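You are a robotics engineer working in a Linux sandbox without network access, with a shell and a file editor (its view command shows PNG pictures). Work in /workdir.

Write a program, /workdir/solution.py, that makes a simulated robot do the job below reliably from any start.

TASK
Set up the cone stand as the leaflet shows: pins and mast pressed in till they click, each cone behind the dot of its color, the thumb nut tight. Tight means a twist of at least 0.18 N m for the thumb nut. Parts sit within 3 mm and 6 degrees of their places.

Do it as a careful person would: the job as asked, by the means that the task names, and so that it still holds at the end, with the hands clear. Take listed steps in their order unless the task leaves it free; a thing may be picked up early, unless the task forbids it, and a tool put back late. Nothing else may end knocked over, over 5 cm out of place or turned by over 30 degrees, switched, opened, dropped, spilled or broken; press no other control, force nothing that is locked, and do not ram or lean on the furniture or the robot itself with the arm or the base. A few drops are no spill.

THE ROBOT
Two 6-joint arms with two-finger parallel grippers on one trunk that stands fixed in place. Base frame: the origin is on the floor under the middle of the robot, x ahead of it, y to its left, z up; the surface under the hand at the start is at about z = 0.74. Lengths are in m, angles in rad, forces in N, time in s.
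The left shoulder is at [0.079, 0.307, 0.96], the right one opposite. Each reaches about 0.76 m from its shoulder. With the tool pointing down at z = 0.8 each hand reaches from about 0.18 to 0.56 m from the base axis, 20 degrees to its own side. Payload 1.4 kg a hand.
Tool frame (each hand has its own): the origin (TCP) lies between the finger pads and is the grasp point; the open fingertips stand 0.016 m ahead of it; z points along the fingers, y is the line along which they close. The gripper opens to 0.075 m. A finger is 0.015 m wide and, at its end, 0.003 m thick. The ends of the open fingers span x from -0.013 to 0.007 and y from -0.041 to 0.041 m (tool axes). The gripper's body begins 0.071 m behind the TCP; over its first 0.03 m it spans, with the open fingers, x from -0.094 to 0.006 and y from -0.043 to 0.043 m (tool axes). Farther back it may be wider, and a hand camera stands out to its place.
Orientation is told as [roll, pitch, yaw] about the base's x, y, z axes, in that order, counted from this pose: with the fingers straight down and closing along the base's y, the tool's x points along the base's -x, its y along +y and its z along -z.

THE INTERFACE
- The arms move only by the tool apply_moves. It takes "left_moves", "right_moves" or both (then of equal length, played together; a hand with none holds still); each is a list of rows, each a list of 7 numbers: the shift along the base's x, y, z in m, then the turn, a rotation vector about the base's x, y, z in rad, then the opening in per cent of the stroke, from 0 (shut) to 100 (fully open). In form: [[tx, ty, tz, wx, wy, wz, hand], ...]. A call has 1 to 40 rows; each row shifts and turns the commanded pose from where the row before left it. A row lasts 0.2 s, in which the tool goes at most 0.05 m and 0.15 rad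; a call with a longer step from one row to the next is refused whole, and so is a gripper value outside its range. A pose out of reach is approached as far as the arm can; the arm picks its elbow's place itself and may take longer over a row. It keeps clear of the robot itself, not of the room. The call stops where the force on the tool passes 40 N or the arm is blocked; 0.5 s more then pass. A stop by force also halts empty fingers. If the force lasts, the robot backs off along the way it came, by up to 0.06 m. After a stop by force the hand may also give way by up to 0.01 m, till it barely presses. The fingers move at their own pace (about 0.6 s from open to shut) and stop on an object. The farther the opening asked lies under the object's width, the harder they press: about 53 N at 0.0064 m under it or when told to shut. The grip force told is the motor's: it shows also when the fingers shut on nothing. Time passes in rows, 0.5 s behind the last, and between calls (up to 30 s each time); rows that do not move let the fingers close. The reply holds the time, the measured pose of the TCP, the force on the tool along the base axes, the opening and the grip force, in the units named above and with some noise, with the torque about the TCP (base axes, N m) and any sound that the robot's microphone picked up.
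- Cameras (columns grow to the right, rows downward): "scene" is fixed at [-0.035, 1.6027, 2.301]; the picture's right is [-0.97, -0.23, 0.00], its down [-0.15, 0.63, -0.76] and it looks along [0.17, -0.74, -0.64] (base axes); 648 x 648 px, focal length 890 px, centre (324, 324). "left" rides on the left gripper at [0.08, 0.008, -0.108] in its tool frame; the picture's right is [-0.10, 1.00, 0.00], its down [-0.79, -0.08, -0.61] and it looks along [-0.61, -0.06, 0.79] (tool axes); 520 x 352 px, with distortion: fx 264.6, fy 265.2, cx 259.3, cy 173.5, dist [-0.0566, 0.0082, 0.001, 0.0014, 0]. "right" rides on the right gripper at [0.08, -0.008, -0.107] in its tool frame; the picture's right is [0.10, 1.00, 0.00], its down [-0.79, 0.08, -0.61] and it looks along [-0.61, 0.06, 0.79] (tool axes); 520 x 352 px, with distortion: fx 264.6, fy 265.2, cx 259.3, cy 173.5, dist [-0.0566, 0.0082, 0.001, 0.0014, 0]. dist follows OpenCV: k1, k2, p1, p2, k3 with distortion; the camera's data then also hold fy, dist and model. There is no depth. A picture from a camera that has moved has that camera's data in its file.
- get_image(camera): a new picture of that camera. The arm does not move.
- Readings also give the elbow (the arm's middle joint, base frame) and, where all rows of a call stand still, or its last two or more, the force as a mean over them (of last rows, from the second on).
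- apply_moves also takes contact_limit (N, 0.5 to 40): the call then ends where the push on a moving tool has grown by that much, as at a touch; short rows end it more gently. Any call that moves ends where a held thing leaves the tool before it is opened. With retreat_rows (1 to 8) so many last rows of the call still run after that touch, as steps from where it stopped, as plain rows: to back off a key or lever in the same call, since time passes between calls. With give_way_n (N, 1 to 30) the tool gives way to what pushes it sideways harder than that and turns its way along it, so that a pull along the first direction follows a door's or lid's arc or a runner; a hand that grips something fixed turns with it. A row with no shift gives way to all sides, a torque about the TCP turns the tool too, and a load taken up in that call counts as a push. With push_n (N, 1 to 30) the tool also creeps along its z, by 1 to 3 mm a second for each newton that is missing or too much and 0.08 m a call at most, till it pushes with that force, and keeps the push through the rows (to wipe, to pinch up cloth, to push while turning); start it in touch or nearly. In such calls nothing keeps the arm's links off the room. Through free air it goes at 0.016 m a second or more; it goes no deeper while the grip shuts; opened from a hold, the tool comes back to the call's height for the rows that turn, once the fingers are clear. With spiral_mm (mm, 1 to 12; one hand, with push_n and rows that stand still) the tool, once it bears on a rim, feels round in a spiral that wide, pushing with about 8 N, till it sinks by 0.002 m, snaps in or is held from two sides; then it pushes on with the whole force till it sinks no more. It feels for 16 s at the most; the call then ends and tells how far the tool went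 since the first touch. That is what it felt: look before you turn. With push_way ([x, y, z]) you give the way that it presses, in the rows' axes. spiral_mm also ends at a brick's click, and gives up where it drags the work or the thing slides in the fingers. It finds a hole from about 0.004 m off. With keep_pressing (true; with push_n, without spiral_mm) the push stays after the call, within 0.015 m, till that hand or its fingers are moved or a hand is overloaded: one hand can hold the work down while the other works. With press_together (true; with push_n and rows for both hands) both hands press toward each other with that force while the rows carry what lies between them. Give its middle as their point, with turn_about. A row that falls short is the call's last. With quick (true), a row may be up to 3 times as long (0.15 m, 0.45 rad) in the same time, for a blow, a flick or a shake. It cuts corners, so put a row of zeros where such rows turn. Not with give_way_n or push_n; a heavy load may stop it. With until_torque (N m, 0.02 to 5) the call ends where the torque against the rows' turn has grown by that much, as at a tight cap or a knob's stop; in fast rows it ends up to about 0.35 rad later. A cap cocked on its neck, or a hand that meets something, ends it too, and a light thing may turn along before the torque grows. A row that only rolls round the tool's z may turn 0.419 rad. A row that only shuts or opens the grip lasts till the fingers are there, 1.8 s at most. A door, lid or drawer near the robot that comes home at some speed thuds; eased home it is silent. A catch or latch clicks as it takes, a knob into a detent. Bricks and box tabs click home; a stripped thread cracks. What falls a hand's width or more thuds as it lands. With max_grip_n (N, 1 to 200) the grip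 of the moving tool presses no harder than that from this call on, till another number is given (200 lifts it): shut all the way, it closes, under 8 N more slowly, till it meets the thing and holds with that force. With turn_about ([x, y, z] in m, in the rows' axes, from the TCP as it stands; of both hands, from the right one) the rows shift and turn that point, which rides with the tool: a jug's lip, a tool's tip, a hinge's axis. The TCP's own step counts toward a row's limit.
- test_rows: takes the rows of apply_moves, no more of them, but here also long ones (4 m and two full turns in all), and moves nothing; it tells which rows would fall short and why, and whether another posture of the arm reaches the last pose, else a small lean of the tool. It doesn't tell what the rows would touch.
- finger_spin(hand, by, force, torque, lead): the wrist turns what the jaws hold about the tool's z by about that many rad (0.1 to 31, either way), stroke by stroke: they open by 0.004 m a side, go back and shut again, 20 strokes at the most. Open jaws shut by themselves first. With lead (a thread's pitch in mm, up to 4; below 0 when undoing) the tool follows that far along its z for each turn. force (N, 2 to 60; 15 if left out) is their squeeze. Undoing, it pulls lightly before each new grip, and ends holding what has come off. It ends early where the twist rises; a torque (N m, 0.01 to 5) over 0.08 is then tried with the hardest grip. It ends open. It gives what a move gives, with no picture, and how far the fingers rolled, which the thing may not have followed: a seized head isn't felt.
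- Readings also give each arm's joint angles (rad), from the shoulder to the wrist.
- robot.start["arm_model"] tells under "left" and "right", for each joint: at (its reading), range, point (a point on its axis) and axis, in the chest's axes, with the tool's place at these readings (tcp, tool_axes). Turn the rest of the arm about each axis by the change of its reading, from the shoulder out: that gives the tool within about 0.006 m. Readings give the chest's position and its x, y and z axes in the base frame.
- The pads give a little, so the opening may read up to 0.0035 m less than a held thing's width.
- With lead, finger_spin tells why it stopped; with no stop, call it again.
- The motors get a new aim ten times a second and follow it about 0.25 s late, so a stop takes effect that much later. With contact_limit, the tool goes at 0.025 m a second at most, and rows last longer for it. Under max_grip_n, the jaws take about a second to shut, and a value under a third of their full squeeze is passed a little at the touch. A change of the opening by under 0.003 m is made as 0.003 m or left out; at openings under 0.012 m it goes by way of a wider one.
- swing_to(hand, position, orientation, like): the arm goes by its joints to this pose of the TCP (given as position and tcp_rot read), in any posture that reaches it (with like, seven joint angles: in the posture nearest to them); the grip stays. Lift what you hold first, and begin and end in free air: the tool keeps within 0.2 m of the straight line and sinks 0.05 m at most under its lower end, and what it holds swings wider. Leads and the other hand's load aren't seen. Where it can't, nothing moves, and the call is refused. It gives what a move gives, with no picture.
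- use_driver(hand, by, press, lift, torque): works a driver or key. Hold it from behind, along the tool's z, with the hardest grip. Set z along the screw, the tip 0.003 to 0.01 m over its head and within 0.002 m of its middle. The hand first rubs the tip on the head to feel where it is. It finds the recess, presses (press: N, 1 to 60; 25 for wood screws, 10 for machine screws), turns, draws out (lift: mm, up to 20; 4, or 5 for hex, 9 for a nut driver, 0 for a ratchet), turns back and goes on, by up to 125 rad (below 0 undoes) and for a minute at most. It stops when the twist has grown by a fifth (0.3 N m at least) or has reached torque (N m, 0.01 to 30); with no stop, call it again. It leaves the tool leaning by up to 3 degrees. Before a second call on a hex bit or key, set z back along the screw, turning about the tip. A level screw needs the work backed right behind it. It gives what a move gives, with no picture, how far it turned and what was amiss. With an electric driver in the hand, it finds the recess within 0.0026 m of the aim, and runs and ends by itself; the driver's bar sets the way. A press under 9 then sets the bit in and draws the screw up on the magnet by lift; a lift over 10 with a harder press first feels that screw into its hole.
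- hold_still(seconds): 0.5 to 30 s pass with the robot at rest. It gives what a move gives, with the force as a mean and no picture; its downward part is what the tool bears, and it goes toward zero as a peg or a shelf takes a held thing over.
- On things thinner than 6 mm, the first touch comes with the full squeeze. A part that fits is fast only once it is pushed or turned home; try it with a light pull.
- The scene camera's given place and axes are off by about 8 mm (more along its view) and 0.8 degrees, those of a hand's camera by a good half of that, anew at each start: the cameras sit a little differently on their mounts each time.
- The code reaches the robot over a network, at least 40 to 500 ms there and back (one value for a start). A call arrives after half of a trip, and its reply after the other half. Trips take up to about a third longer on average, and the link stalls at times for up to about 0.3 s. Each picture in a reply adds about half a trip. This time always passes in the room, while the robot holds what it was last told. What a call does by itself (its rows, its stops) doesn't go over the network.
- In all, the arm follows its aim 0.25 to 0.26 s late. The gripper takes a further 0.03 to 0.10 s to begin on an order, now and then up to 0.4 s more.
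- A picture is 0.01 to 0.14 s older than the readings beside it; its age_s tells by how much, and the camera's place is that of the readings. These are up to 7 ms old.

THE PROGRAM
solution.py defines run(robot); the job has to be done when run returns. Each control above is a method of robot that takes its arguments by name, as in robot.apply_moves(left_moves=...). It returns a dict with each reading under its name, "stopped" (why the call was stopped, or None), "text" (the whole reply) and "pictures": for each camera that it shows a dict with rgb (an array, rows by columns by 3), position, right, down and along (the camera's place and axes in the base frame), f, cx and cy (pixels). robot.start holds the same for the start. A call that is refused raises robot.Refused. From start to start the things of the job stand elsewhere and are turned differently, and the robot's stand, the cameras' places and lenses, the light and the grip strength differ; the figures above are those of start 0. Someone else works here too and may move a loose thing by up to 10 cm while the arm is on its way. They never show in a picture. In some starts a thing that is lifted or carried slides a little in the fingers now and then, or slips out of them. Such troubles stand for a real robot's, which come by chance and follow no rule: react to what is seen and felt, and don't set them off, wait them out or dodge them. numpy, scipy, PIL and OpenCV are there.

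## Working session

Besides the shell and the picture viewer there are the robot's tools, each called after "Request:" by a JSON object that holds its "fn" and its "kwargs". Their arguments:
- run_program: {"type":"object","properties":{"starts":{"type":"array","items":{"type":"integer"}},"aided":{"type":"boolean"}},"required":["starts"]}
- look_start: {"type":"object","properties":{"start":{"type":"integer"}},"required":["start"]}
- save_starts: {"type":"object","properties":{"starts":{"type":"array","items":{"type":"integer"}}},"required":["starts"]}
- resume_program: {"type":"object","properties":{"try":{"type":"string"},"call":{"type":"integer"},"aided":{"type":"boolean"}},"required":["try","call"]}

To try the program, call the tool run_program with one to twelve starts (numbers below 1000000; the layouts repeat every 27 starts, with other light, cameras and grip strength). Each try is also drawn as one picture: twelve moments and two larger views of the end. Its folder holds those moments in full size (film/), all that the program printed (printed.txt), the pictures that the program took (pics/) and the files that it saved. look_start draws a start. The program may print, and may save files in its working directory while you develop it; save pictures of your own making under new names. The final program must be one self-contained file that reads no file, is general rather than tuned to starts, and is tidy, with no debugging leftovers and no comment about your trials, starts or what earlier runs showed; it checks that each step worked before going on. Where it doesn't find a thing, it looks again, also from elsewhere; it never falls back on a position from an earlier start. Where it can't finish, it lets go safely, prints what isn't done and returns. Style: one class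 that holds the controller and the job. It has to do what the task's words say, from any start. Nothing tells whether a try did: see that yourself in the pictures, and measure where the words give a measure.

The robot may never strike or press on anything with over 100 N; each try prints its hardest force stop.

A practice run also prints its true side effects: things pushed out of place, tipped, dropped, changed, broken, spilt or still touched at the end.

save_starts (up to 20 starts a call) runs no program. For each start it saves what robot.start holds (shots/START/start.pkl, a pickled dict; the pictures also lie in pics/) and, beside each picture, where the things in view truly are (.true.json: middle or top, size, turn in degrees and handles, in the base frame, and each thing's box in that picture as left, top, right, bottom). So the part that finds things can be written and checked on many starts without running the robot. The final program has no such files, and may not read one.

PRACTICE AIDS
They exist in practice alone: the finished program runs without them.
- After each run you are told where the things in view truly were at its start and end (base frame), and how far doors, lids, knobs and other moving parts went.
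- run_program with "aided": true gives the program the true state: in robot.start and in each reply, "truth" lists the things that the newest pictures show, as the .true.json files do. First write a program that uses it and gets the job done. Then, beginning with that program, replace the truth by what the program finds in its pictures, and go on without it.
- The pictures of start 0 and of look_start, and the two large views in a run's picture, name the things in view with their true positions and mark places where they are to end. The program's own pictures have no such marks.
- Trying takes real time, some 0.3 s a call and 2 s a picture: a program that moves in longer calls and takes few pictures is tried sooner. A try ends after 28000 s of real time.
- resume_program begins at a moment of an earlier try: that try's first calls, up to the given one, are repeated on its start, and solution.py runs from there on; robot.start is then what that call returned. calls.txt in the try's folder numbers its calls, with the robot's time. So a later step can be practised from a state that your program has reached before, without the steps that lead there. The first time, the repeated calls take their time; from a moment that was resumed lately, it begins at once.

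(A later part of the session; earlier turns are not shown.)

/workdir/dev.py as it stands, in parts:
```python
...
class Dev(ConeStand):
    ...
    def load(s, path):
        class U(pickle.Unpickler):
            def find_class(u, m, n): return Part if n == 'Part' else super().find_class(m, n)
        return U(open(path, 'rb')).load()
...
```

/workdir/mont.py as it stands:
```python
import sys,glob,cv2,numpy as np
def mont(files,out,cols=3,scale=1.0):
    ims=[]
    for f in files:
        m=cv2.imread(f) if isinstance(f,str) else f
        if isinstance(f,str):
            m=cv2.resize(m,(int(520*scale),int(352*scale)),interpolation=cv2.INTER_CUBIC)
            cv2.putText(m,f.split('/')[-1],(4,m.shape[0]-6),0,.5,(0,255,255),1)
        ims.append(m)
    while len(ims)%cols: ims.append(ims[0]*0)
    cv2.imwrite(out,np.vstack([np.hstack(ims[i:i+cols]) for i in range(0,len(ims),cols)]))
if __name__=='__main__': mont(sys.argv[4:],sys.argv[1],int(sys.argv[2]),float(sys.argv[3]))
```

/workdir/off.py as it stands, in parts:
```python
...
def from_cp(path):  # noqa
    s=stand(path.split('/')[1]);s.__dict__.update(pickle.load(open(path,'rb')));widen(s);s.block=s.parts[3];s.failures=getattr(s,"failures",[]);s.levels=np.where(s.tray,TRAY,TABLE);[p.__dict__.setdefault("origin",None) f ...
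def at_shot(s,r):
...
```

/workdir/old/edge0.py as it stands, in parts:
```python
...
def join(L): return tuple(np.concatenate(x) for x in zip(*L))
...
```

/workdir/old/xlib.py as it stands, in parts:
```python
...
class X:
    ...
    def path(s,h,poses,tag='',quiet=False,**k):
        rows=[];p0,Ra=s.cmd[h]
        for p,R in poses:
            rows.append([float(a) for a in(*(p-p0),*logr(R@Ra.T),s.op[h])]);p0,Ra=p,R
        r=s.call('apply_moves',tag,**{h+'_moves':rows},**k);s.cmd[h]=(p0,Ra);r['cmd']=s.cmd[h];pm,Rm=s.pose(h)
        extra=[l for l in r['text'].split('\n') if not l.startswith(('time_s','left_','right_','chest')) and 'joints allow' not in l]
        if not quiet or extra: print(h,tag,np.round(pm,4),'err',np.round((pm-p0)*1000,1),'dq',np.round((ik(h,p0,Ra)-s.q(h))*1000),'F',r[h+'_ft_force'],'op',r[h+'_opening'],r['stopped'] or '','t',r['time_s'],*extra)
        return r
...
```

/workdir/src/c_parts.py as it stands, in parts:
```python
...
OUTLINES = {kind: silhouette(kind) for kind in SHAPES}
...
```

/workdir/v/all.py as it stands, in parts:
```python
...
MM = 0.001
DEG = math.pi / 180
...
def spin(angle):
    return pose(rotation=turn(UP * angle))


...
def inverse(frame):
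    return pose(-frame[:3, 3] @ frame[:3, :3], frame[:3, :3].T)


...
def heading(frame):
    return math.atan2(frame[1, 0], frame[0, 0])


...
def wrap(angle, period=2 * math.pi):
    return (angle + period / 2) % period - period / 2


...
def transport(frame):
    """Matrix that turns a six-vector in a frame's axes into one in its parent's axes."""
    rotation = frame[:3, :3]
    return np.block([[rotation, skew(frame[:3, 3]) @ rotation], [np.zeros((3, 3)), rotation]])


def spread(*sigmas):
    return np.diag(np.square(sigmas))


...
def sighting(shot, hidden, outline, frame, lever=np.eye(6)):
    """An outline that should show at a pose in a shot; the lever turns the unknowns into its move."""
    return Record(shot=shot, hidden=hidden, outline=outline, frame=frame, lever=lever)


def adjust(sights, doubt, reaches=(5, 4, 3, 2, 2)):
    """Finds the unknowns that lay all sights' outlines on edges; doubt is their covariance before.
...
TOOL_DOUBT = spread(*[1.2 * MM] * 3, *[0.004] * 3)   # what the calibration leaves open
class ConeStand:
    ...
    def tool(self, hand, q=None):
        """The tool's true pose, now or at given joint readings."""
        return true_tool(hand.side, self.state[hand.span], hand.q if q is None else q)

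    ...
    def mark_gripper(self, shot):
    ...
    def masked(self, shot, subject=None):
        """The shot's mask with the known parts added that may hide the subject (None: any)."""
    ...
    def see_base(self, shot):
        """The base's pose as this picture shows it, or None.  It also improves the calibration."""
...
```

```bash
cd /workdir && cat off.py; cat lg.sh; grep -n "confirm bar\|confirm mast" runs/040_*/log.txt | cut -c1-170
```

```text
import pickle,json,glob,sys,time,__main__
import os;_src=''.join(open(f).read() for f in sorted(glob.glob('/workdir/src/[a-z]_*.py')));open(f'/workdir/v/all{os.getpid()}','w').write(_src);os.replace(f'/workdir/v/all{os.getpid()}','/workdir/v/all.py');exec(compile(_src,'/workdir/v/all.py','exec'))
from shots import load
from mont import mont
np.set_printoptions(precision=1, suppress=True, linewidth=170)
def show(f): return f'{place_of(f)*1000} yaw {heading(f)/DEG:.1f} tilt {tilt_of(f)/DEG:.1f}'
def wide(x): return x.copy() if len(x)==39 else np.r_[x[:15],0,0,0,x[15:30],0,0,0,x[30:]]
def widen(s):
    if len(s.state)==33:
        s.state=wide(s.state);k=np.r_[0:15,18:33,36:39];d=np.eye(39)*1e-12;d[np.ix_(k,k)]=s.doubt;s.doubt=d
        for i,h in enumerate(s.hands): h.span=slice(18*i,18*i+18)
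def stand(run):
    class R: start=pickle.load(open(f'shots/{int(run.split("start")[1])%27}/start.pkl','rb'))
    return ConeStand(R)
def toshot(s,r,keep=False):
    h=s.hands[r['hand']=='right']
    if not keep: s.state=wide(r['state']); h.mount=r['mount']
    h.q=r['q'];h.opening=r['opening']
    sh=make_shot(dict(rgb=r['rgb'],f=r['f'][0],fy=r['f'][1],cx=r['c'][0],cy=r['c'][1],dist=r['lens']),np.eye(4));sh.hand=h;sh.q=r['q'];sh.opening=r['opening'];o=s.other(h);oq=r.get('oq');oq=s.joints(o,r['other']) if oq is None else oq;o.q=oq;o.opening=r.get('oo',.075);sh.other=(o,oq,o.opening);s.mark_gripper(sh);sh.rec=r
    return sh
def draw(sh,items,sc=2,crop=None,hidden=None):
    m=cv2.resize(sh.rgb[...,::-1].copy(),None,fx=sc,fy=sc,interpolation=cv2.INTER_CUBIC)
    for frame,outline,col in items:
        _,px,_,_=trace(sh,frame,outline)
        for p,v in zip(px,in_view(sh,px,hidden)):
            if v: cv2.circle(m,tuple(np.int32((p+.5)*sc-.5+.5)),1,col,-1) if sc>2.5 else m.__setitem__((int((p[1]+.5)*sc),int((p[0]+.5)*sc)),col)
    if crop is not None:
        u,v,r=crop;M=np.float32([[1,0,-(u-r)*sc],[0,1,-(v-r)*sc]]).round();m=cv2.warpAffine(m,M,(int(2*r*sc),int(2*r*sc)))
    return m
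KINDS = {'spool pin': 'pin', 'square mast': 'mast', 'cone holder': 'holder', 'thread guide bar': 'bar', 'thumb nut': 'nut'}
def tparts(truth):
    out=[]
    for t in truth or ():
        kind='cone' if t['name'].endswith('thread cone') else KINDS.get(t['name'])
        if kind:
            p=Part(kind,t['name'].split()[0] if kind=='cone' else None);p.frame=shift(*t['centre'])@spin((t['yaw']+90)*DEG)@shift(z=-t['size'][2]/2);p.tilt=t['tilt'];out.append(p)
    return out
def residuals(sh,frame,outline,hidden=None,reach=3):
    pts,px,n,sd=trace(sh,frame,outline);o,c=find_edges(sh,px,n,sd,reach);v=in_view(sh,px,hidden)&(c>.08)
    d=carry(inverse(sh.camera),pts)[:,2]
    return carry(inverse(frame),pts)[v]*1000,(o*d/265*1000)[v],(n)[v]
import os
def survey_runs(): return [r for r in sorted(os.listdir('runs')) if r[:3] in('017','018','019') and os.path.getsize(f'runs/{r}/log.pkl')>3e6]
def load_survey(run,tags=('first','high','survey')):
    s=stand(run);L=load(run)['shots'];last=[r for r in L if r['tag']=='low'][0]
    s.state=wide(last['state']);s.colours=['yellow','green','red','blue'];s.put(s.base,on_table(*s.state[-3:]))
    for r in L: s.hands[r['hand']=='right'].mount=r['mount']
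    shots=[toshot(s,r,True) for r in L if r['tag'] in tags]
    for h in s.hands: h.cream=np.median([np.median(sample(sh.smooth,px)[in_view(sh,px)],0) for sh in shots if sh.hand is h for px in[project(sh,carry(s.base.frame,PLAIN))] if in_view(sh,px).sum()>8],0)
    T={}
    for r in L:
        for t in r['truth']: T[t['name'],tuple(np.round(t['centre'][:2],2))]=t
    b=[t for t in T.values() if 'stand base' in t['name']][0]
    G=s.base.frame@inverse(shift(*b['centre'][:2],TABLE)@spin((b['yaw']+90)*DEG))
    P=tparts(T.values())
    for p in P: p.frame=G@p.frame
    return s,shots,P
def true_things(k):
    T={}
    for c in('scene','left','right'):
        for th in json.load(open(f'shots/{k}/pics/000_{c}.true.json'))['things']: T[(th['name'],tuple(th['centre']))]=th
    return list(T.values())
def true_stand(k):
    s=stand(f'start{k}');T=true_things(k);P=tparts(T);s.colours=['yellow','green','red','blue'];s.ceiling=TRAY;s.places=s.all_places();s.rims=[floor(.7)]
    b=[t for t in T if 'stand base' in t['name']][0];s.put(s.base,shift(*b['centre'][:2],TABLE)@spin((b['yaw']+90)*DEG))
    pins=sorted([place_of(p.frame) for p in P if p.kind=='pin'],key=lambda p:p[1]);d=pins[-1]-pins[0]
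    s.put(s.rack,shift(*np.mean(pins,0)[:2],TRAY)@spin(math.atan2(-d[0],d[1])))
    for p in s.lost():
        c=[q for q in P if q.kind==p.kind and q.colour==p.colour]
        if c: P.remove(c[0]);f=c[0].frame;s.put(p,f@spin(wrap(heading(f),math.pi)-heading(f)))
        else: s.parts.remove(p)
    for h in s.hands: h.q=s.joints(h,hand_pose((0.24,-0.45*h.side,1.03),-0.6*h.side,20*DEG));h.aim=h.read=s.tool(h)
    return s
def load_sv(k):
    s=stand(f'start{k}');s.__dict__.update(pickle.load(open(f'v/sv_start{k}.pkl','rb')));widen(s);s.block=s.parts[3];s.ceiling=TRAY;s.places=s.all_places();s.rims=s.rims or [floor(.7)]
    for p in s.parts: p.place=None;p.refits=0;p.moves=0
    for h in s.hands: h.q=s.joints(h,hand_pose((0.24,-0.45*h.side,1.03),-0.6*h.side,20*DEG));h.aim=h.read=s.tool(h)
    return s
def topmap(s,sc=1):
    m=np.zeros(s.bare.shape+(3,),np.uint8);m[s.bare]=(90,140,170);m[s.tray]=(150,120,100)
    pts=np.c_[CELLS.reshape(-1,2)]
    for b in s.blocks():
        x,y,yaw,hx,hy,r,lo,hi=b;d=pts-(x,y)
        ins=np.hypot(np.maximum(abs(d@(math.cos(yaw),math.sin(yaw)))-hx,0),np.maximum(abs(d@(-math.sin(yaw),math.cos(yaw)))-hy,0))<=r
        ins=ins.reshape(m.shape[:2]);m[ins]=m[ins]*.4+np.array((255,255,255) if hi<.77 and hy>.14 else (0,0,200))*.6
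    return cv2.resize(m[::-1,::-1],None,fx=sc,fy=sc,interpolation=cv2.INTER_NEAREST)
__main__.Part=Part
import types
sys.modules['partmod']=types.ModuleType('partmod');sys.modules['partmod'].Part=Part
def from_cp(path):  # noqa
    s=stand(path.split('/')[1]);s.__dict__.update(pickle.load(open(path,'rb')));widen(s);s.block=s.parts[3];s.failures=getattr(s,"failures",[]);s.levels=np.where(s.tray,TRAY,TABLE);[p.__dict__.setdefault("origin",None) for p in s.parts];return s
def at_shot(s,r):
    s.state=wide(r['state'])
    for h,m in zip(s.hands,r['mounts']): h.mount=m;h.load=None
    for p,d in zip(s.parts,r['parts']):
        p.frame,p.seat,p.grip,p.done=d['frame'],d['seat'],d['grip'],d['done'];p.hold=d.get('hold',p.grip);p.doubt=d.get("doubt");p.parent=None if d['parent'] is None else s.parts[d['parent']]
        p.hand=d['hand'] and s.hands[d['hand']=='right']
        if p.hand: p.hand.load=p
    sh=toshot(s,r);sh.hand.cream=r['cream'];return sh
lg () 
{ 
    awk -v a=$2 -v b=$3 '{n=substr($1,2)+0} n>=a&&n<=b' runs/$1/log.txt | grep -v -e stroke | cut -c1-${4:-190}
}
runs/040_start248/log.txt:512:[570 t928] confirm mast [0.78, 0.87] [ 0.2 -0.1  1.   0.1  0.3  1.9]
runs/040_start248/log.txt:530:[592 t962]   fit confirm bar 0.98 d [0.5 2.1 2.9] z 742.9 tilt 1.9
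runs/040_start248/log.txt:562:[631 t1023] confirm bar [0.86, 0.73] [ 0.8 -1.  -1.1  0.1 -0.9 -0.3]
runs/040_start249/log.txt:460:[507 t824] confirm mast [0.7, 0.87] [-0.2 -0.2  1.8 -0.  -0.   1.1]
runs/040_start249/log.txt:479:[531 t872]   fit confirm bar 0.99 d [-1.   3.2  2.9] z 742.9 tilt 0.9
runs/040_start249/log.txt:510:[570 t928] confirm bar [0.84, 0.85] [ 1.3 -0.5 -0.7  0.3 -1.2 -0.2]
runs/040_start250/log.txt:528:[584 t1257] confirm mast [0.96, 0.6] [ 0.2 -0.1  1.9 -0.4  0.   0.3]
runs/040_start250/log.txt:543:[605 t1299] confirm mast [0.91] [-0.   0.3 -0.9 -0.   0.   1.1]
runs/040_start250/log.txt:574:[647 t1387] confirm bar [0.89, 0.84] [ 0.2 -0.2 -0.4  0.1 -0.6 -0.4]
runs/040_start251/log.txt:492:[558 t918] confirm mast [0.88, 0.88] [ 0.3 -0.1 -0.5  0.1  0.1 -0.1]
runs/040_start251/log.txt:510:[583 t964]   fit confirm bar 0.97 d [0.8 1.  2.3] z 742.3 tilt 0.5
runs/040_start251/log.txt:542:[624 t1028] confirm bar [0.9, 0.85] [ 0.8 -0.  -0.2 -0.1 -0.2 -0.3]
runs/040_start252/log.txt:517:[583 t955] confirm mast [0.84, 0.84] [-0.1  0.1 -1.5  0.2  0.3  2.6]
runs/040_start252/log.txt:535:[607 t1004]   fit confirm bar 0.97 d [2.5 3.6 3.3] z 743.3 tilt 0.7
runs/040_start252/log.txt:563:[644 t1054] confirm bar [0.9, 0.85] [ 1.1 -0.5 -0.6  0.1 -0.4  0.1]
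runs/040_start253/log.txt:482:[552 t1009] confirm mast [0.64, 0.89] [-0.4  0.1 -0.5 -0.1  0.3 -3.1]
runs/040_start253/log.txt:519:[600 t1097] confirm bar [0.76, 0.85] [ 0.4 -0.4 -0.5  0.3 -0.4 -0. ]
runs/040_start254/log.txt:530:[588 t1045] confirm mast [0.74, 0.84] [-0.  -0.  -0.8 -0.1  0.2 -1.9]
runs/040_start254/log.txt:559:[629 t1121] confirm bar [0.89, 0.84] [ 0.6 -0.2 -1.   0.  -1.4 -0.3]
runs/040_start255/log.txt:511:[571 t1160] confirm mast [0.83, 0.99] [ 0.   0.3 -0.1 -0.6  0.  -0.2]
runs/040_start255/log.txt:540:[614 t1254] confirm bar [0.89, 0.85] [ 1.   0.2 -0.4  0.1 -1.5  0.2]
runs/040_start256/log.txt:556:[620 t1127] confirm mast [0.96, 0.96] [ 0.4 -0.  -0.4  0.  -0.2  0.6]
runs/040_start256/log.txt:589:[664 t1208] confirm bar [0.92, 0.87] [ 0.2 -0.2  0.  -0.  -0.3 -0.3]
runs/040_start257/log.txt:36:[87 t184]   fit confirm bar 0.97 d [0.3 2.2 1.1] z 749.1 tilt 0.4
runs/040_start257/log.txt:614:[691 t1471] confirm mast [0.95, 0.94] [-0.1  0.   2.6 -0.4  0.   0.3]
runs/040_start257/log.txt:628:[711 t1511] confirm mast [0.91] [ 0.   0.  -1.8 -0.1  0.6 -3.2]
runs/040_start257/log.txt:657:[750 t1593] confirm bar [0.89, 0.82] [ 0.  -0.  -0.3  0.2 -0.5 -0.1]
runs/040_start258/log.txt:367:[428 t811] confirm mast [0.89, 0.84] [-0.2  0.2 -1.7  0.2  0.1  0.4]
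runs/040_start258/log.txt:543:[647 t1234] confirm mast [0.9] [-0.1  0.1 -0.8  0.   0.7  1.1]
runs/040_start258/log.txt:570:[685 t1303] confirm bar [0.89, 0.84] [ 0.1  0.   0.1  0.1 -0.7 -0.1]
runs/040_start259/log.txt:482:[534 t858] confirm mast [0.89, 0.92] [-0.3  0.1 -0.8  0.2  0.4  3.2]
runs/040_start259/log.txt:510:[574 t917] confirm bar [0.86, 0.84] [ 0.8 -0.3  0.9 -0.  -0.5 -0. ]
```

```bash
cd /workdir && cat src/e_see.py
```

```text
    # ---- finding the parts

    def survey(self):
        """Calibrates both arms, maps the ground and finds all parts."""
        for hand in self.hands:
            self.slide(hand, shift(z=1.01 - self.tool(hand)[2, 3]) @ self.tool(hand), 0.03)
        shots = []
        for hand in self.hands:
            self.seek_base(hand)
            shots += self.calibrate(hand, (0.36, 0.42, 0.48), 3)
            for view in HIGH_VIEWS:
                shots.append(self.high_view(hand, *view))
                self.see_base(shots[-1])
        self.study(shots)
        self.find_lost()
        self.places, self.ceiling = self.all_places(), TRAY
        for hand in self.hands[::-1]:
            self.park(self.other(hand))
            self.calibrate(hand, (0.2, 0.25), 3)

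    def study(self, shots):
        for shot in shots:
            self.mark_gripper(shot)
        for part in self.lost():
            self.identify(part, shots)
        views = [(shot, self.masked(shot)) for shot in shots]
        trays, self.bare, self.tray = ground_map(ground_colours(views), self.base.frame)
        self.levels = np.where(self.tray, TRAY, TABLE)
        self.rims = [floor(TABLE - 0.01)] + [rim for tray in trays for rim in rim_blocks(tray)]
        self.clutter = clutter_blocks(self.bare | self.tray, self.base.frame[0, 3] + 0.12)
        known = np.uint8(self.bare | self.tray | (norm(CELLS - self.base.frame[:2, 3]) < 0.16))
        self.field = cv2.erode(cv2.morphologyEx(known, cv2.MORPH_CLOSE, square(7)), square(5)) * (
            1 - cv2.dilate(tint_map(views, self.levels + 6 * MM, 'steel'), square(3)))

    def ground(self, points):
        """The height of what is under some points: the base, a tray or the table."""
        local = (points[..., :2] - self.base.frame[:2, 3]) @ self.base.frame[:2, :2]
        return np.where((abs(local) < BASE_HALF).all(-1), TABLE + BASE_TOP, on_map(self.levels, points))

    def lost(self):
        return [part for part in self.parts if part.frame is None and part.parent is None]

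    def find_lost(self):
        """Looks from above for the parts whose places are not known, nearest views first."""
        if not self.lost():
            return
        near, shots = self.lost()[0].last, []

        def distance(hand, view):
            x, y, yaw, lean = view
            ahead = 0.35 * math.tan((lean + 19) * DEG) - 0.1
            return math.hypot(x + ahead * math.cos(yaw * DEG) - near[0],
                              y + ahead * math.sin(yaw * DEG) + hand.side * near[1])

        for hand, view in sorted(itertools.product(self.hands, HIGH_VIEWS + MORE_VIEWS),
                                 key=lambda pair: distance(*pair))[:16]:
            self.park(self.other(hand))
            shots.append(self.high_view(hand, *view))
            if len(shots) % 2 == 0:
                for part in self.lost():
                    last = part.last
                    self.identify(part, shots[-6:])
                    dropped = part.frame is not None and part.moves and (part.fallen or part is self.bar and not part.parent)
                    if dropped and not self.inspect(part):
                        self.field[norm(CELLS - part.middle[:2]) < 0.04] = 0
                        part.frame, part.last = None, last
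                if not self.lost():
                    return
        raise RuntimeError(f'the {self.lost()[0].kind} is not found')

    def identify(self, part, shots):
        """Searches some shots for a lost part: on the whole table and, once it was handled, in the seats for it."""
        views, places, best, last = [(shot, self.masked(shot)) for shot in shots], [], (0.5, None, None), part.last
        if part.moves:
            places = [place for place in self.free_places(part.kind) if place.colour == part.colour] + self.rack_places(part)
        for place in places + [new_place(part.kind, None, frame) for frame in self.likely_frames(part, views)]:
            sure = best[0] > 0.75 and not lies(best[2])
            if not sure and (place.parent is None or place.parent.frame is not None):
                part.parent, part.frame = place.parent, place_frame(place)
                fit = self.fit_resting(part, shots, 0.012 if place.parent is None else 0.002)
                if fit is not None and (share := fit.share - 0.15 * (place.parent is not None)) > best[0]:
                    best = share, place, fit.frame
        part.parent, part.frame, part.last = None, None, last
        _, place, frame = best
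        if place is not None and place.parent is None:
            self.put(part, frame)
        elif place is not None:
            self.lodge(part, place, place.free)
            part.place = None if place.parent is self.rack else place

    def likely_frames(self, part, views):
        """Where the views suggest that a part stands or, once it was handled, has fallen over."""
        searches = []
        if part.kind in SECTIONS:
            searches.append((SECTIONS[part.kind], 1, [np.eye(4)] + [ON_EDGE] * (part is self.bar and part.moves > 0)))
        if part.kind in FALLEN and self.places and (part.colour or len(views) > 4):
            searches.append((FALLEN_SECTIONS[part.kind], 1 if part.colour else self.field,
                             [spin(yaw) @ FALLEN[part.kind] for yaw in (0, math.pi)]))
        return [frame @ posture for (tint, *section), allowed, postures in searches
                for frame in likely_places(views, self.ground(CELLS), allowed, part.colour or tint, section)
                for posture in postures]

    def close_shots(self, part):
        """Pictures from three sides, each with as much of a part in view as can be."""
        options, shots = [], []
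        for hand in self.hands:
            other = self.other(hand)
            rest = self.joints_for(other, rest_pose(other.side))
            for tool in self.view_poses(hand, part.middle, (0.2, 0.26, 0.33), (-5, 8, 20, 32, 44), range(-75, 76, 25), [rest]):
                shot = self.foresee(hand, tool, rest)
                options.append(Record(hand=hand, tool=tool, way=unit(place_of(shot.camera) - part.middle),
                                      worth=sight_of(shot, self.masked(shot, part), OUTLINES[part.kind], part.frame)))
        for option in sorted(options, key=lambda option: -option.worth):
            hand = option.hand
            if len(shots) < 3 and hand.load is None and all(
                    norm(unit(place_of(shot.camera) - part.middle) - option.way) > 0.45 for shot in shots):
                self.park(self.other(hand))
                if self.route(hand, hand.q, self.joints(hand, option.tool)) is not None:
                    self.travel(hand, option.tool)
                    shots.append(self.look(hand))
        return shots

    def inspect(self, part):
        """Finds out from close by just how a dropped part lies, and tells whether it is there."""
        shots = self.close_shots(part)
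        if not shots:
            return True
        fit = self.fit_dropped(part, shots)
        self.put(part, fit.frame)
        return np.mean(fit.shares) > 0.45

    def fit_dropped(self, part, shots):
        """Fits a part that may rest on something and lie either way round; the bar may lie flat or on either edge."""
        views, outline = [(shot, self.masked(shot, part)) for shot in shots], OUTLINES[part.kind]
        bar, flip, pivot = part is self.bar, part.rolled(math.pi), pose(part.middle)
        across = unit(np.cross(part.frame[:3, 1 if bar else 2], UP))
        slants = [pivot @ pose(rotation=turn(angle * DEG * across)) @ inverse(pivot)
                  for angle in (range(-4, 5, 2) if bar else range(-24, 25, 3))]
        lyings = [part.roll + DEG * np.add(edge, (-24, -12, 0, 12, 24)) for edge in (0, 90, -90)] if bar else [[0], [math.pi]]
        fits = []
        for angles in lyings:
            frames = [slant @ part.frame @ part.rolled(angle) for slant in slants for angle in angles]
            start = best_shift(views, frames, outline, grid(2.5 * MM, 0.01, 0.01, 0.015))
            lever = transport(inverse(start) @ pivot)
            fits.append(self.fit_against_stand(part, start, lever @ spread(*[0.004] * 3, *[0.06] * 3) @ lever.T, shots, outline))
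        fit = max(fits, key=lambda fit: sum(sight.hits - 0.6 * sight.count for sight in fit.sights) if bar else np.mean(fit.shares))
        self.note('  inspect', part.kind, [(np.round(fit.shares, 2).tolist(), round(sum(sight.hits - 0.6 * sight.count for sight in fit.sights))) for fit in fits])
        if part.kind in RACK_SEATS and evidence(fit.sights, flip, np.eye(4)) > evidence(fit.sights, np.eye(4), flip):
            fit.frame = fit.frame @ flip
        return fit

    def rack_places(self, part):
        """The rack's empty seats for a part."""
        taken = [place_of(other.seat) for other in self.parts if other.kind == part.kind and other.parent is self.rack]
        return [new_place(part.kind, self.rack, seat, SUNK[part.kind, 'rack'], 0, 8, 1, 1.0)
                for seat in RACK_SEATS.get(part.kind, ())
                if self.rack.frame is not None and all(norm(place_of(seat) - other) > 0.02 for other in taken)]

    def fit_resting(self, part, shots, reach):
        """Fits a part that is not held in its three best shots; None if none shows enough of it."""
        outline = outline_of(part)
        views = [(shot, self.masked(shot, part)) for shot in shots]
        sights = [sight_of(*view, outline, part.frame) for view in views]
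        views = [views[k] for k in np.argsort(sights)[-3:] if sights[k] > max(12, 0.3 * max(sights))]
        if not views:
            return None
        tilt = 0.15 if part.parent is None and part.kind in ('holder', 'bar', 'nut') else 0.015
        starts = [part.frame @ part.rolled(roll) for roll in ((0, -0.4, 0.4) if part is self.bar and not part.parent else (0,))]
        offsets = grid(max(0.7 * MM, reach / 10), reach, reach, 0)
        doubt = spread(*np.minimum((0.005, 0.005, 0.003), 0.7 * reach), tilt, tilt, 0.06 if part.parent is None else 0.002)
        if lies(part.frame):    # one end may rest on something, which only several shots can tell
            lever = transport(inverse(part.frame) @ pose(part.middle))
            doubt = lever @ (doubt + spread(0, 0, 0.005, 0.1, 0.1, 0) * (len(views) > 1)) @ lever.T
        return max((fuse([match(view, outline, start, offsets, doubt) for view in views]) for start in starts),
                   key=lambda fit: fit.share)

    def relocate(self, part, shot, reach):
        """Refits a part near where it was, and tells whether it is there; None if it is hidden.

        A slim part shows its distance badly, so what it stands in is fitted first.
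        """
        if part.parent is self.rack and part.kind in RACK_SEATS:
            stand = self.block if part is self.mast else self.rack
            fit = self.fit_resting(stand, [shot], reach)
            self.note(fit.share if fit else 0)
            if fit is not None and fit.share > 0.5:
                self.put(self.rack, fit.frame @ inverse(stand.frame) @ self.rack.frame)
                reach = 0.0015
        fit = self.fit_resting(part, [shot], reach)
        if fit is None:
            return None
        if fit.share > 0.45 and not part.place:
            self.put(part, fit.frame)
        return bool(fit.share > 0.45)

    def check_surroundings(self, shot):
        """Raises if a loose part that should show in a shot has been moved."""
        moved = []
        for part in self.parts:
            if part.kind not in SECTIONS or part.frame is None or part.parent or part.hand:
                continue
            if not 0.03 < carry(inverse(shot.camera), place_of(part.frame))[2] < 0.35:
                continue
            _, pixels, normals, _ = trace(shot, part.frame, outline_of(part))
            pixels = pixels - 5 * normals
            seen = in_view(shot, pixels, self.masked(shot, part))
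            if seen.sum() > 25 and seen.mean() > 0.4:
                tinted = sample(tint_mask(shot, part.colour or SECTIONS[part.kind][0]), pixels)[seen].mean()
                if tinted < 0.35 and self.relocate(part, shot, 0.012) is False:
                    moved.append(part)
        for part in moved:
            self.forget(part)
        if moved:
            raise RuntimeError(f'the {moved[0].kind} has been moved')

    # ---- measuring a held part

    def landmarks(self, shot, subject, lever):
        """Sights of the base and of the other parts fixed to it; lever(frame) gives their levers."""
        sights = [sighting(shot, self.masked(shot), base_outline, self.base.frame, lever(self.base.frame))]
        done = [part for part in self.parts if part.done]
        for part in [self.socket] + done:
            covered = any(other.kind == 'cone' and norm(other.frame[:2, 3] - part.frame[:2, 3]) < 0.01 for other in done)
            if part.kind in ('socket', 'pin', 'mast', 'bar') and part is not subject and not covered:
                sights.append(sighting(shot, self.masked(shot, part), outline_of(part), part.frame, lever(part.frame)))
        return [sight for sight in sights if sight_of(shot, sight.hidden, sight.outline, sight.frame) > 1]

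    def fit_against_stand(self, part, frame, doubt, shots, outline):
        """Fits a part along with the stand in some shots, whose cameras are each a little off.

        The unknowns are six-vectors: the part's move, then each shot's tool's error.  A held part
        shares the error of the last shot, which is its own hand's.
        """
        count, tools = len(shots), [self.tool(shot.hand, shot.q) for shot in shots]

        def lever(index, at, by):
            return np.kron(np.eye(count + 1)[index], transport(inverse(at) @ by))

        own = lever(0, frame, frame)
        whole = own + lever(count, frame, tools[-1]) if part.hand else own
        sights, marks = [], []
        for k, (shot, tool) in enumerate(zip(shots, tools), 1):
            hidden = shot.hidden if shot.hand is part.hand else self.masked(shot, part)
            sights.append(sighting(shot, hidden, outline, frame, whole - lever(k, frame, tool)))
            marks += self.landmarks(shot, part, lambda at: -lever(k, at, tool))
        step, after = adjust(sights + marks, block_diag(doubt, *[TOOL_DOUBT] * count))
        return Record(frame=frame @ nudge(whole @ step), step=step[:6], doubt=after[:6, :6], sights=sights, marks=marks,
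                      shares=[sight.share for sight in sights if sight.count > 12] or [0.0])

    def fit_held(self, part, shots, outline):
        """Fits a held part where it was held, and also seeks it as having slid or turned in the fingers."""
        tool, lever, slim = self.tool(part.hand), transport(inverse(part.hold)), part.kind in RACK_SEATS
        roll, pitch = (0.01, 0.03) if slim else (0.04, 0.05)
        loose = lever @ spread(0.002, 0.001, 0.003, roll, pitch, roll) @ lever.T
        start = tool @ part.hold
        fit = self.fit_against_stand(part, start, loose if part.doubt is None else part.doubt + 0.1 * loose, shots, outline)
        if slim or min(fit.shares) < 0.8:
            holds = [part.hold] + [hold for hold in part.holds if norm(gap(hold, part.hold)[3:]) > 6 * DEG]
            frames = [tool @ about_y(angle * DEG) @ hold for hold in holds for angle in range(-24, 25, 2)]
            axis = fit.frame[:3, 2]
            offsets = np.array([aside * np.cross(tool[:3, 1], axis) + along * axis for aside in range(-6, 7)
                                for along in np.arange(-45 if slim else -18, 18.1, 1.5)]) * MM
            views = [(shot, shot.hidden if shot.hand is part.hand else self.masked(shot, part)) for shot in shots]
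            slid = best_shift(views, frames, outline, offsets)
            wide = self.fit_against_stand(part, slid, loose, shots, outline)
            self.note('   wide', np.round(fit.shares, 2).tolist(), np.round(wide.shares, 2).tolist(), gap(fit.frame, wide.frame) * ((1000,) * 3 + (57,) * 3))
            margin = 0.04 if slim and gap(fit.frame, wide.frame)[2] < -8 * MM else 0.1
            if np.mean(wide.shares) > np.mean(fit.shares) + margin:
                fit, start = wide, slid
        if max(fit.shares) > 0.6:
            part.hold = inverse(tool) @ start @ nudge(fit.step)
            part.doubt = 2 * fit.doubt if len(shots) > 1 else part.doubt
        return fit

    def measure(self, part, place=None, lookouts=(), most=1):
        """Measures a held part against its place, with its own camera and from the nearest lookouts."""
        hand, witness, shots, sunk = part.hand, self.other(part.hand), [], -1
        for lookout in sorted(lookouts, key=lambda tool: norm(gap(self.tool(witness), tool)))[:most]:
            if norm(gap(self.tool(witness), lookout)[:3]) > 0.02:
                self.travel(witness, lookout)
            shots.append(self.look(witness))
        self.check_hold(hand)
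        shots.append(self.look(hand))
        if place is not None and place.parent is not None:
            for shot in shots:
                self.see_base(shot)
            for shot in shots:
                self.mark_gripper(shot)
            if part.kind in RACK_SEATS:
                sunk = place.entry - self.height(part, place)
        part.frame = self.tool(hand) @ part.grip
        fit = self.fit_held(part, shots, outline_of(part, sunk))
        count, hits = sum(mark.count for mark in fit.marks), sum(mark.hits for mark in fit.marks)
        self.note('measure', part.kind, np.round(fit.shares, 2).tolist(), f'marks {hits}/{count}', 'grip', gap(part.frame, fit.frame) * ((1000,) * 3 + (57,) * 3))
        if place is not None and place.parent is not None and count > 60 and hits < 0.4 * count:
            raise RuntimeError('the stand does not show where it was')
        if max(fit.shares) < 0.4:
            raise RuntimeError(f'the {part.kind} does not show in the fingers')
        part.frame, part.grip = fit.frame, inverse(self.tool(hand)) @ fit.frame

    def lookouts(self, part, place, seated):
        """Poses for the other hand from which its camera sees a held part, its place and the base; and their worth."""
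        if not place.lookouts:
            return [], math.inf
        hand, witness = part.hand, self.other(part.hand)
        meeting = carry(place_frame(place), UP * place.entry)
        target = meeting - UP * min(0.08, 0.45 * max(0.0, meeting[2] - TABLE - 0.09))
        hover = self.joints_for(hand, shift(z=place.entry + 3 * MM) @ seated)
        arm = [hover] + [q for tool in (shift(z=place.entry + 0.035) @ seated, seated, seated @ shift(z=-0.05))
                         if (q := self.joints(hand, tool)) is not None]
        blocks = self.part_blocks([self.base, self.socket, place.parent, self.mast])
        balls, options = self.balls(hand, hover, load=part is self.bar), []
        for tool in self.view_poses(witness, target, (0.19, 0.23, 0.27, 0.32, 0.38), (5, 17, 28, 38, 46),
                                    range(-90, 91, 10), arm):
            eye = place_of(tool @ witness.mount)
            ray = np.c_[np.linspace(target, eye, 36)[2:29], np.zeros(27)]
            if min(clearance(ray, blocks), apart(ray, balls)) > 0.004:
                way, shot = unit(eye - meeting), self.foresee(witness, tool, hover)
                base, held = (in_view(shot, trace(shot, *subject)[1]) for subject in (
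                    (self.base.frame, base_outline), (self.tool(hand, hover) @ part.grip, OUTLINES[part.kind])))
                shown = 0.2 * (base.mean() + held.mean()) + 0.4 * min(1.0, held.sum() / 25)
                options.append(Record(tool=tool, way=way, cost=norm(eye - meeting) + 0.3 * way[2] - shown))
        own = [carry(self.tool(hand, hover), place_of(hand.mount)) - meeting] * (place.lookouts == 1)

        def worth(chosen):
            ways = [math.atan2(way[1], way[0]) for way in own + [option.way for option in chosen]]
            crossing = abs(math.sin(ways[0] - ways[1])) if len(ways) == 2 else 0.0
            return min(0.8, crossing) - sum(option.cost for option in chosen)

        while True:
            best = max(itertools.combinations(options, min(place.lookouts, len(options))), key=worth)
            barred = [option.way for option in best
                      if self.route(witness, witness.q, self.joints(witness, option.tool)) is None]
            if not barred:
                return [option.tool for option in best], worth(best)
            options = [option for option in options if norm(option.way - barred[0]) > 0.1]
```

```bash
cd /workdir && cat > t66.py <<'EOF'
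from off import *
import sys
for run in sorted(os.path.basename(r) for r in glob.glob('runs/'+sys.argv[1])):
    if not os.path.exists(f'runs/{run}/jpegs0.pkl'): continue
    L=load(run)['shots']
    cps=sorted(glob.glob(f'runs/{run}/cp_*'))
    s=from_cp(cps[-1])
    out=[]
    idx=[k for k,r in enumerate(L) if r['tag'].startswith('confirm') and r['tag'].split()[-1] in('bar','nut')]
    for k in idx:
        r=L[k];sh=at_shot(s,r)
        if not s.bar.parent or s.bar.parent is not s.mast: continue
        try:
            b=s.see_base(sh)
        except Exception as e: b=None
        s.mark_gripper(sh)
        best=None
        for a in (-6,-3,0,3,6):
            f=s.bar.frame@spin(a*DEG)
            hidden=sh.hidden
            sights=[sighting(sh,hidden,OUTLINES['bar'],f,np.c_[np.eye(6),-transport(inverse(f)@s.tool(sh.hand,sh.q))]),
                    sighting(sh,s.masked(sh),base_outline,s.base.frame,np.c_[np.zeros((6,6)),-transport(inverse(s.base.frame)@s.tool(sh.hand,sh.q))])]
            try: st,_=adjust(sights,block_diag(spread(MM,MM,MM,.01,.01,.05),TOOL_DOUBT))
            except Exception as e: continue
            if best is None or sights[0].hits>best[0]: best=(sights[0].hits,sights[0].share,sights[1].hits,wrap(heading(inverse(sights[1].frame)@sights[0].frame),math.pi)/DEG)
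        if best: out.append(f"{r['tag'].split()[-1]}{r['hand'][0]} {best[3]:+.1f}({best[0]},{best[2]}) b{heading(s.base.frame)/DEG:.0f}")
    print(run[4:],' | '.join(out),flush=True)
    del L
EOF
time python3 t66.py '040_*'
```

```text
start248 barr -0.3(232,11) b-3 | barl -0.1(253,2) b-3 | nutl +1.3(505,0) b-3 | nutr -6.0(0,0) b-3
start249 barr -0.2(214,0) b0 | barl -0.3(294,2) b0 | nutl -0.1(375,16) b0 | nutr +0.0(167,29) b0 | nutl -0.2(490,0) b0 | nutr -6.0(0,0) b0
start250 barr -0.5(248,38) b0 | barl -0.3(271,14) b0 | nutl -0.2(313,13) b0 | nutr -0.0(266,3) b0 | nutr -0.1(205,26) b0 | nutl -6.0(0,0) b0
start251 barr -0.3(228,13) b-5 | barl -0.2(311,5) b-5 | nutl -0.3(475,0) b-5 | nutr -6.0(0,0) b-5
start252 barr +0.1(247,13) b-6 | barl +0.0(288,2) b-6 | nutl +3.7(485,0) b-6 | nutr -6.0(0,0) b-6
start253 barr -0.1(204,6) b2 | barl -0.1(237,29) b2 | nutl -0.1(501,0) b2 | nutr -6.0(0,0) b2
start254 barr -0.2(245,22) b-1 | barl -0.3(286,2) b-1 | nutl -0.5(489,0) b-1 | nutr -6.0(0,0) b-1
start255 barr +0.2(232,11) b4 | barl -0.3(299,4) b4 | nutl +0.1(372,14) b4 | nutr +0.2(264,13) b4 | nutr +5.0(250,16) b4 | nutl -6.0(0,0) b4
start256 barr -0.3(254,14) b-1 | barl -0.2(305,3) b-1 | nutl -0.3(507,0) b-1 | nutr -6.0(0,0) b-1
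start257 barr -0.2(234,14) b2 | barl -0.1(271,2) b2 | nutl +2.6(450,0) b2 | nutr -6.0(0,4) b2
start258 barr -0.1(239,3) b0 | barl -0.2(285,3) b0 | nutl -0.1(356,12) b0 | nutr -0.1(238,15) b0 | nutr +3.9(230,11) b0 | nutl -6.0(0,0) b0
start259 barl -0.0(213,8) b-0 | barr -0.1(296,1) b-0 | nutl +0.3(485,0) b-0 | nutr -6.0(0,0) b-0
real	0m20.852s
user	0m20.340s
sys	0m0.452s
```

```bash
cd /workdir && . ./lg.sh; lg 040_start255 646 800 150 | tail -75
```

```text
[646 t1308] confirm nut [0.82, 0.91] [-0.1  0.1 -0.   0.3  0.   0.2]
[646 t1308]   placed False 
[646 t1308] checkpoint 16_nut call 646 cpu 211
[646 t1308] REFIT nut
[646 t1308] GRASP nut  right az 30 lean 38 follow 1 roll 0 past 0 ease 0.20 [449.4  23.9 944.7] yaw 4.1 tilt 0.0
[651 t1319]   fit sight nut 0.95 d [-2.2 -3.6 -0. ] z 944.7 tilt 0.1
[653 t1322]   fit sight nut 0.88 d [-0.5 -3.5 -0.4] z 944.4 tilt 0.3
[655 t1324]   fit sight nut 0.91 d [-0.3 -2.9 -1. ] z 943.8 tilt 0.7
[657 t1329]   shut 24.2
[660 t1334]     swing -0->60 h 5.7 Tz -0.01 lag -0.004 open 38.2 F 28 [-0.4 -1.6  1. ]
[661 t1336]     swing 60->45 h 5.7 Tz 0.09 lag -0.001 open 38.2 F 28 [ 0.9  0.7 -4.6]
[662 t1338]     swing 45->10 h 5.7 Tz 0.05 lag 0.005 open 38.2 F 28 [-0.  -0.2 -4.4]
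[663 t1340]     swing 10->-25 h 5.7 Tz 0.03 lag 0.008 open 38.2 F 28 [-0.4  1.3 -1.3]
[664 t1342]     swing -25->-60 h 5.7 Tz -0.03 lag 0.001 open 38.2 F 28 [0.2 1.1 0.8]
[666 t1347]     swing -60->60 h 5.7 Tz -0.10 lag 0.002 open 38.2 F 28 [1.1 0.4 1.2]
[668 t1351]     swing 60->45 h 5.7 Tz 0.08 lag 0.004 open 25.0 F 28 [-0.8  1.7 -0.5]
[669 t1353]     swing 45->10 h 5.7 Tz 0.12 lag 0.007 open 25.0 F 28 [0.3 1.8 0.1]
[670 t1355]     swing 10->-25 h 5.6 Tz 0.12 lag 0.006 open 24.8 F 28 [ 0.8  0.9 -0.7]
[671 t1357]     swing -25->-60 h 5.5 Tz 0.14 lag 0.008 open 25.0 F 28 [ 2.3 -0.2 -0.5]
[674 t1364]     swing -60->60 h 5.4 Tz -0.04 lag -0.001 open 38.0 F 28 [-0.8  0.9 -1.6]
[676 t1370]     swing 60->-60 h 5.4 Tz 0.06 lag 0.011 open 24.1 F 28 [ 3.2  0.  -1. ]
[679 t1377]     swing -60->60 h 5.1 Tz -0.05 lag -0.001 open 38.1 F 28 [ 0.3 -0.8  0.5]
[681 t1384]     swing 60->-60 h 5.1 Tz 0.05 lag 0.008 open 24.8 F 28 [1.5 0.8 1.7]
[684 t1390]     swing -60->60 h 4.7 Tz -0.08 lag 0.002 open 37.8 F 28 [-0.3  0.8  0.4]
[686 t1397]     swing 60->-60 h 4.7 Tz 0.10 lag 0.010 open 25.0 F 28 [2.4 0.2 0.5]
[689 t1403]     swing -60->60 h 4.4 Tz -0.10 lag 0.001 open 38.0 F 28 [-1.3 -0.7 -0. ]
[691 t1410]     swing 60->-60 h 4.4 Tz 0.05 lag 0.006 open 24.1 F 28 [1.9 0.7 1.4]
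[694 t1416]     swing -60->60 h 4.1 Tz -0.04 lag -0.001 open 38.0 F 28 [ 0.3  0.  -1.2]
[696 t1423]     swing 60->-60 h 4.1 Tz 0.03 lag 0.009 open 24.8 F 28 [1.9 1.2 0. ]
[699 t1430]     swing -60->60 h 3.7 Tz -0.05 lag -0.004 open 37.8 F 28 [-0.5  0.6  1.5]
[701 t1436]     swing 60->-60 h 3.7 Tz 0.12 lag 0.008 open 25.0 F 28 [3.3 0.1 1.6]
[704 t1442]     swing -60->60 h 3.4 Tz -0.07 lag 0.003 open 38.0 F 28 [-0.1 -0.4 -1.2]
[706 t1449]     swing 60->-60 h 3.4 Tz 0.08 lag 0.009 open 24.1 F 28 [ 2.4  0.4 -0.8]
[709 t1456]     swing -60->60 h 3.1 Tz 0.00 lag 0.000 open 38.1 F 28 [-1.4 -0.1  0.7]
[711 t1462]     swing 60->-60 h 3.1 Tz 0.04 lag 0.006 open 24.8 F 28 [1.7 1.  1.2]
[714 t1469]     swing -60->60 h 2.7 Tz -0.02 lag -0.000 open 37.7 F 28 [-0.5  0.5 -0.7]
[716 t1475]     swing 60->-60 h 2.7 Tz 0.12 lag 0.002 open 25.0 F 28 [ 3.7 -0.3 -0.5]
[719 t1482]     swing -60->60 h 2.4 Tz -0.12 lag -0.001 open 38.0 F 28 [ 1.6 -0.8  0.1]
[721 t1489]     swing 60->-60 h 2.4 Tz 0.11 lag 0.006 open 24.1 F 28 [2.3 0.6 0.5]
[724 t1496]     swing -60->60 h 2.1 Tz -0.09 lag 0.004 open 38.1 F 28 [-0.7  0.3  0.6]
[726 t1502]     swing 60->-60 h 2.1 Tz 0.03 lag 0.008 open 24.8 F 28 [2.5 0.7 0.6]
[729 t1509]     swing -60->60 h 1.7 Tz -0.13 lag -0.001 open 37.7 F 28 [0.1 0.3 1.4]
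[731 t1515]     swing 60->-60 h 1.7 Tz 0.09 lag 0.002 open 25.0 F 28 [ 3.3 -0.3  1.6]
[734 t1522]     swing -60->60 h 1.4 Tz -0.02 lag -0.005 open 38.0 F 28 [-1.2  1.  -1.6]
[736 t1528]     swing 60->-60 h 1.4 Tz 0.11 lag 0.001 open 24.1 F 28 [ 3.8 -0.   0.2]
[739 t1535]     swing -60->60 h 1.1 Tz -0.04 lag 0.002 open 38.0 F 28 [-1.9 -0.7  1.1]
[741 t1538]     swing 60->45 h 1.1 Tz 0.09 lag 0.004 open 24.8 F 28 [-0.2  1.7  1.6]
[742 t1541]     swing 45->10 h 1.0 Tz 0.08 lag 0.001 open 24.8 F 28 [0.8 1.5 1.8]
[743 t1543]     swing 10->-25 h 0.9 Tz 0.08 lag 0.000 open 24.7 F 28 [1.7 1.1 0.7]
[744 t1545]     swing -25->-60 h 0.8 Tz 0.11 lag 0.010 open 24.7 F 28 [2.2 1.  1.5]
[747 t1552]     swing -60->60 h 0.7 Tz -0.07 lag -0.005 open 37.7 F 36 [ 0.5  0.5 -0.5]
[749 t1555]     swing 60->45 h 0.7 Tz 0.11 lag 0.005 open 25.0 F 36 [-0.6  2.4  0.3]
[750 t1557]     swing 45->10 h 0.7 Tz 0.09 lag 0.006 open 25.0 F 36 [1.3 1.9 0.1]
[751 t1559]     swing 10->-25 h 0.6 Tz 0.08 lag 0.002 open 25.0 F 36 [2.3 1.1 0.2]
[752 t1561]     swing -25->-60 h 0.5 Tz 0.11 lag 0.003 open 25.0 F 36 [ 3.2 -0.1 -0.2]
[755 t1568]     swing -60->60 h 0.4 Tz -0.08 lag 0.001 open 38.0 F 36 [ 0.8 -0.2  1.3]
[757 t1571]     swing 60->45 h 0.4 Tz 0.10 lag 0.001 open 24.1 F 36 [-0.7  2.5  1.6]
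[758 t1573]     swing 45->10 h 0.4 Tz 0.13 lag -0.002 open 24.1 F 36 [1.  1.8 1.9]
[759 t1576]     swing 10->-25 h 0.3 Tz 0.11 lag 0.002 open 24.1 F 36 [2.  0.7 1. ]
[760 t1578]     swing -25->-60 h 0.2 Tz 0.09 lag 0.013 open 24.1 F 36 [2.3 1.1 1.6]
[763 t1584]     swing -60->60 h 0.1 Tz -0.08 lag 0.002 open 38.0 F 36 [ 0.2 -0.2 -0.8]
[765 t1588]     swing 60->45 h 0.1 Tz 0.09 lag 0.009 open 24.8 F 36 [-0.   2.4 -0.7]
[766 t1590]     swing 45->10 h 0.0 Tz 0.14 lag 0.002 open 24.7 F 36 [ 0.9  2.3 -0.9]
[767 t1592]     swing 10->-25 h 0.0 Tz 0.08 lag 0.004 open 24.7 F 36 [ 1.8  1.  -2. ]
[768 t1594]     swing -25->-60 h 0.0 Tz 0.07 lag 0.009 open 24.3 F 36 [ 1.9  0.6 -0.9]
[771 t1601]     swing -60->60 h 0.0 Tz -0.02 lag 0.001 open 38.4 F 43 [-0.3  0.7 -1.2]
[773 t1604]     swing 60->45 h 0.0 Tz 0.54 lag 0.032 open 25.0 F 43 [-0.1  2.1  0.5]
[776 t1608]     swing 45->60 h 0.0 Tz -0.02 lag -0.002 open 38.0 F 43 [ 1.6 -0.4  1.4]
[778 t1612]     swing 60->45 h 0.0 Tz 0.68 lag 0.044 open 24.6 F 43 [-0.5  0.8  1.5]
[783 t1616] confirm nut [0.79] [-0.2 -0.6 -0.7  0.1 -0.3 -0.1]
[783 t1616]   placed True 
[783 t1616] checkpoint 17_end call 783 cpu 214
```

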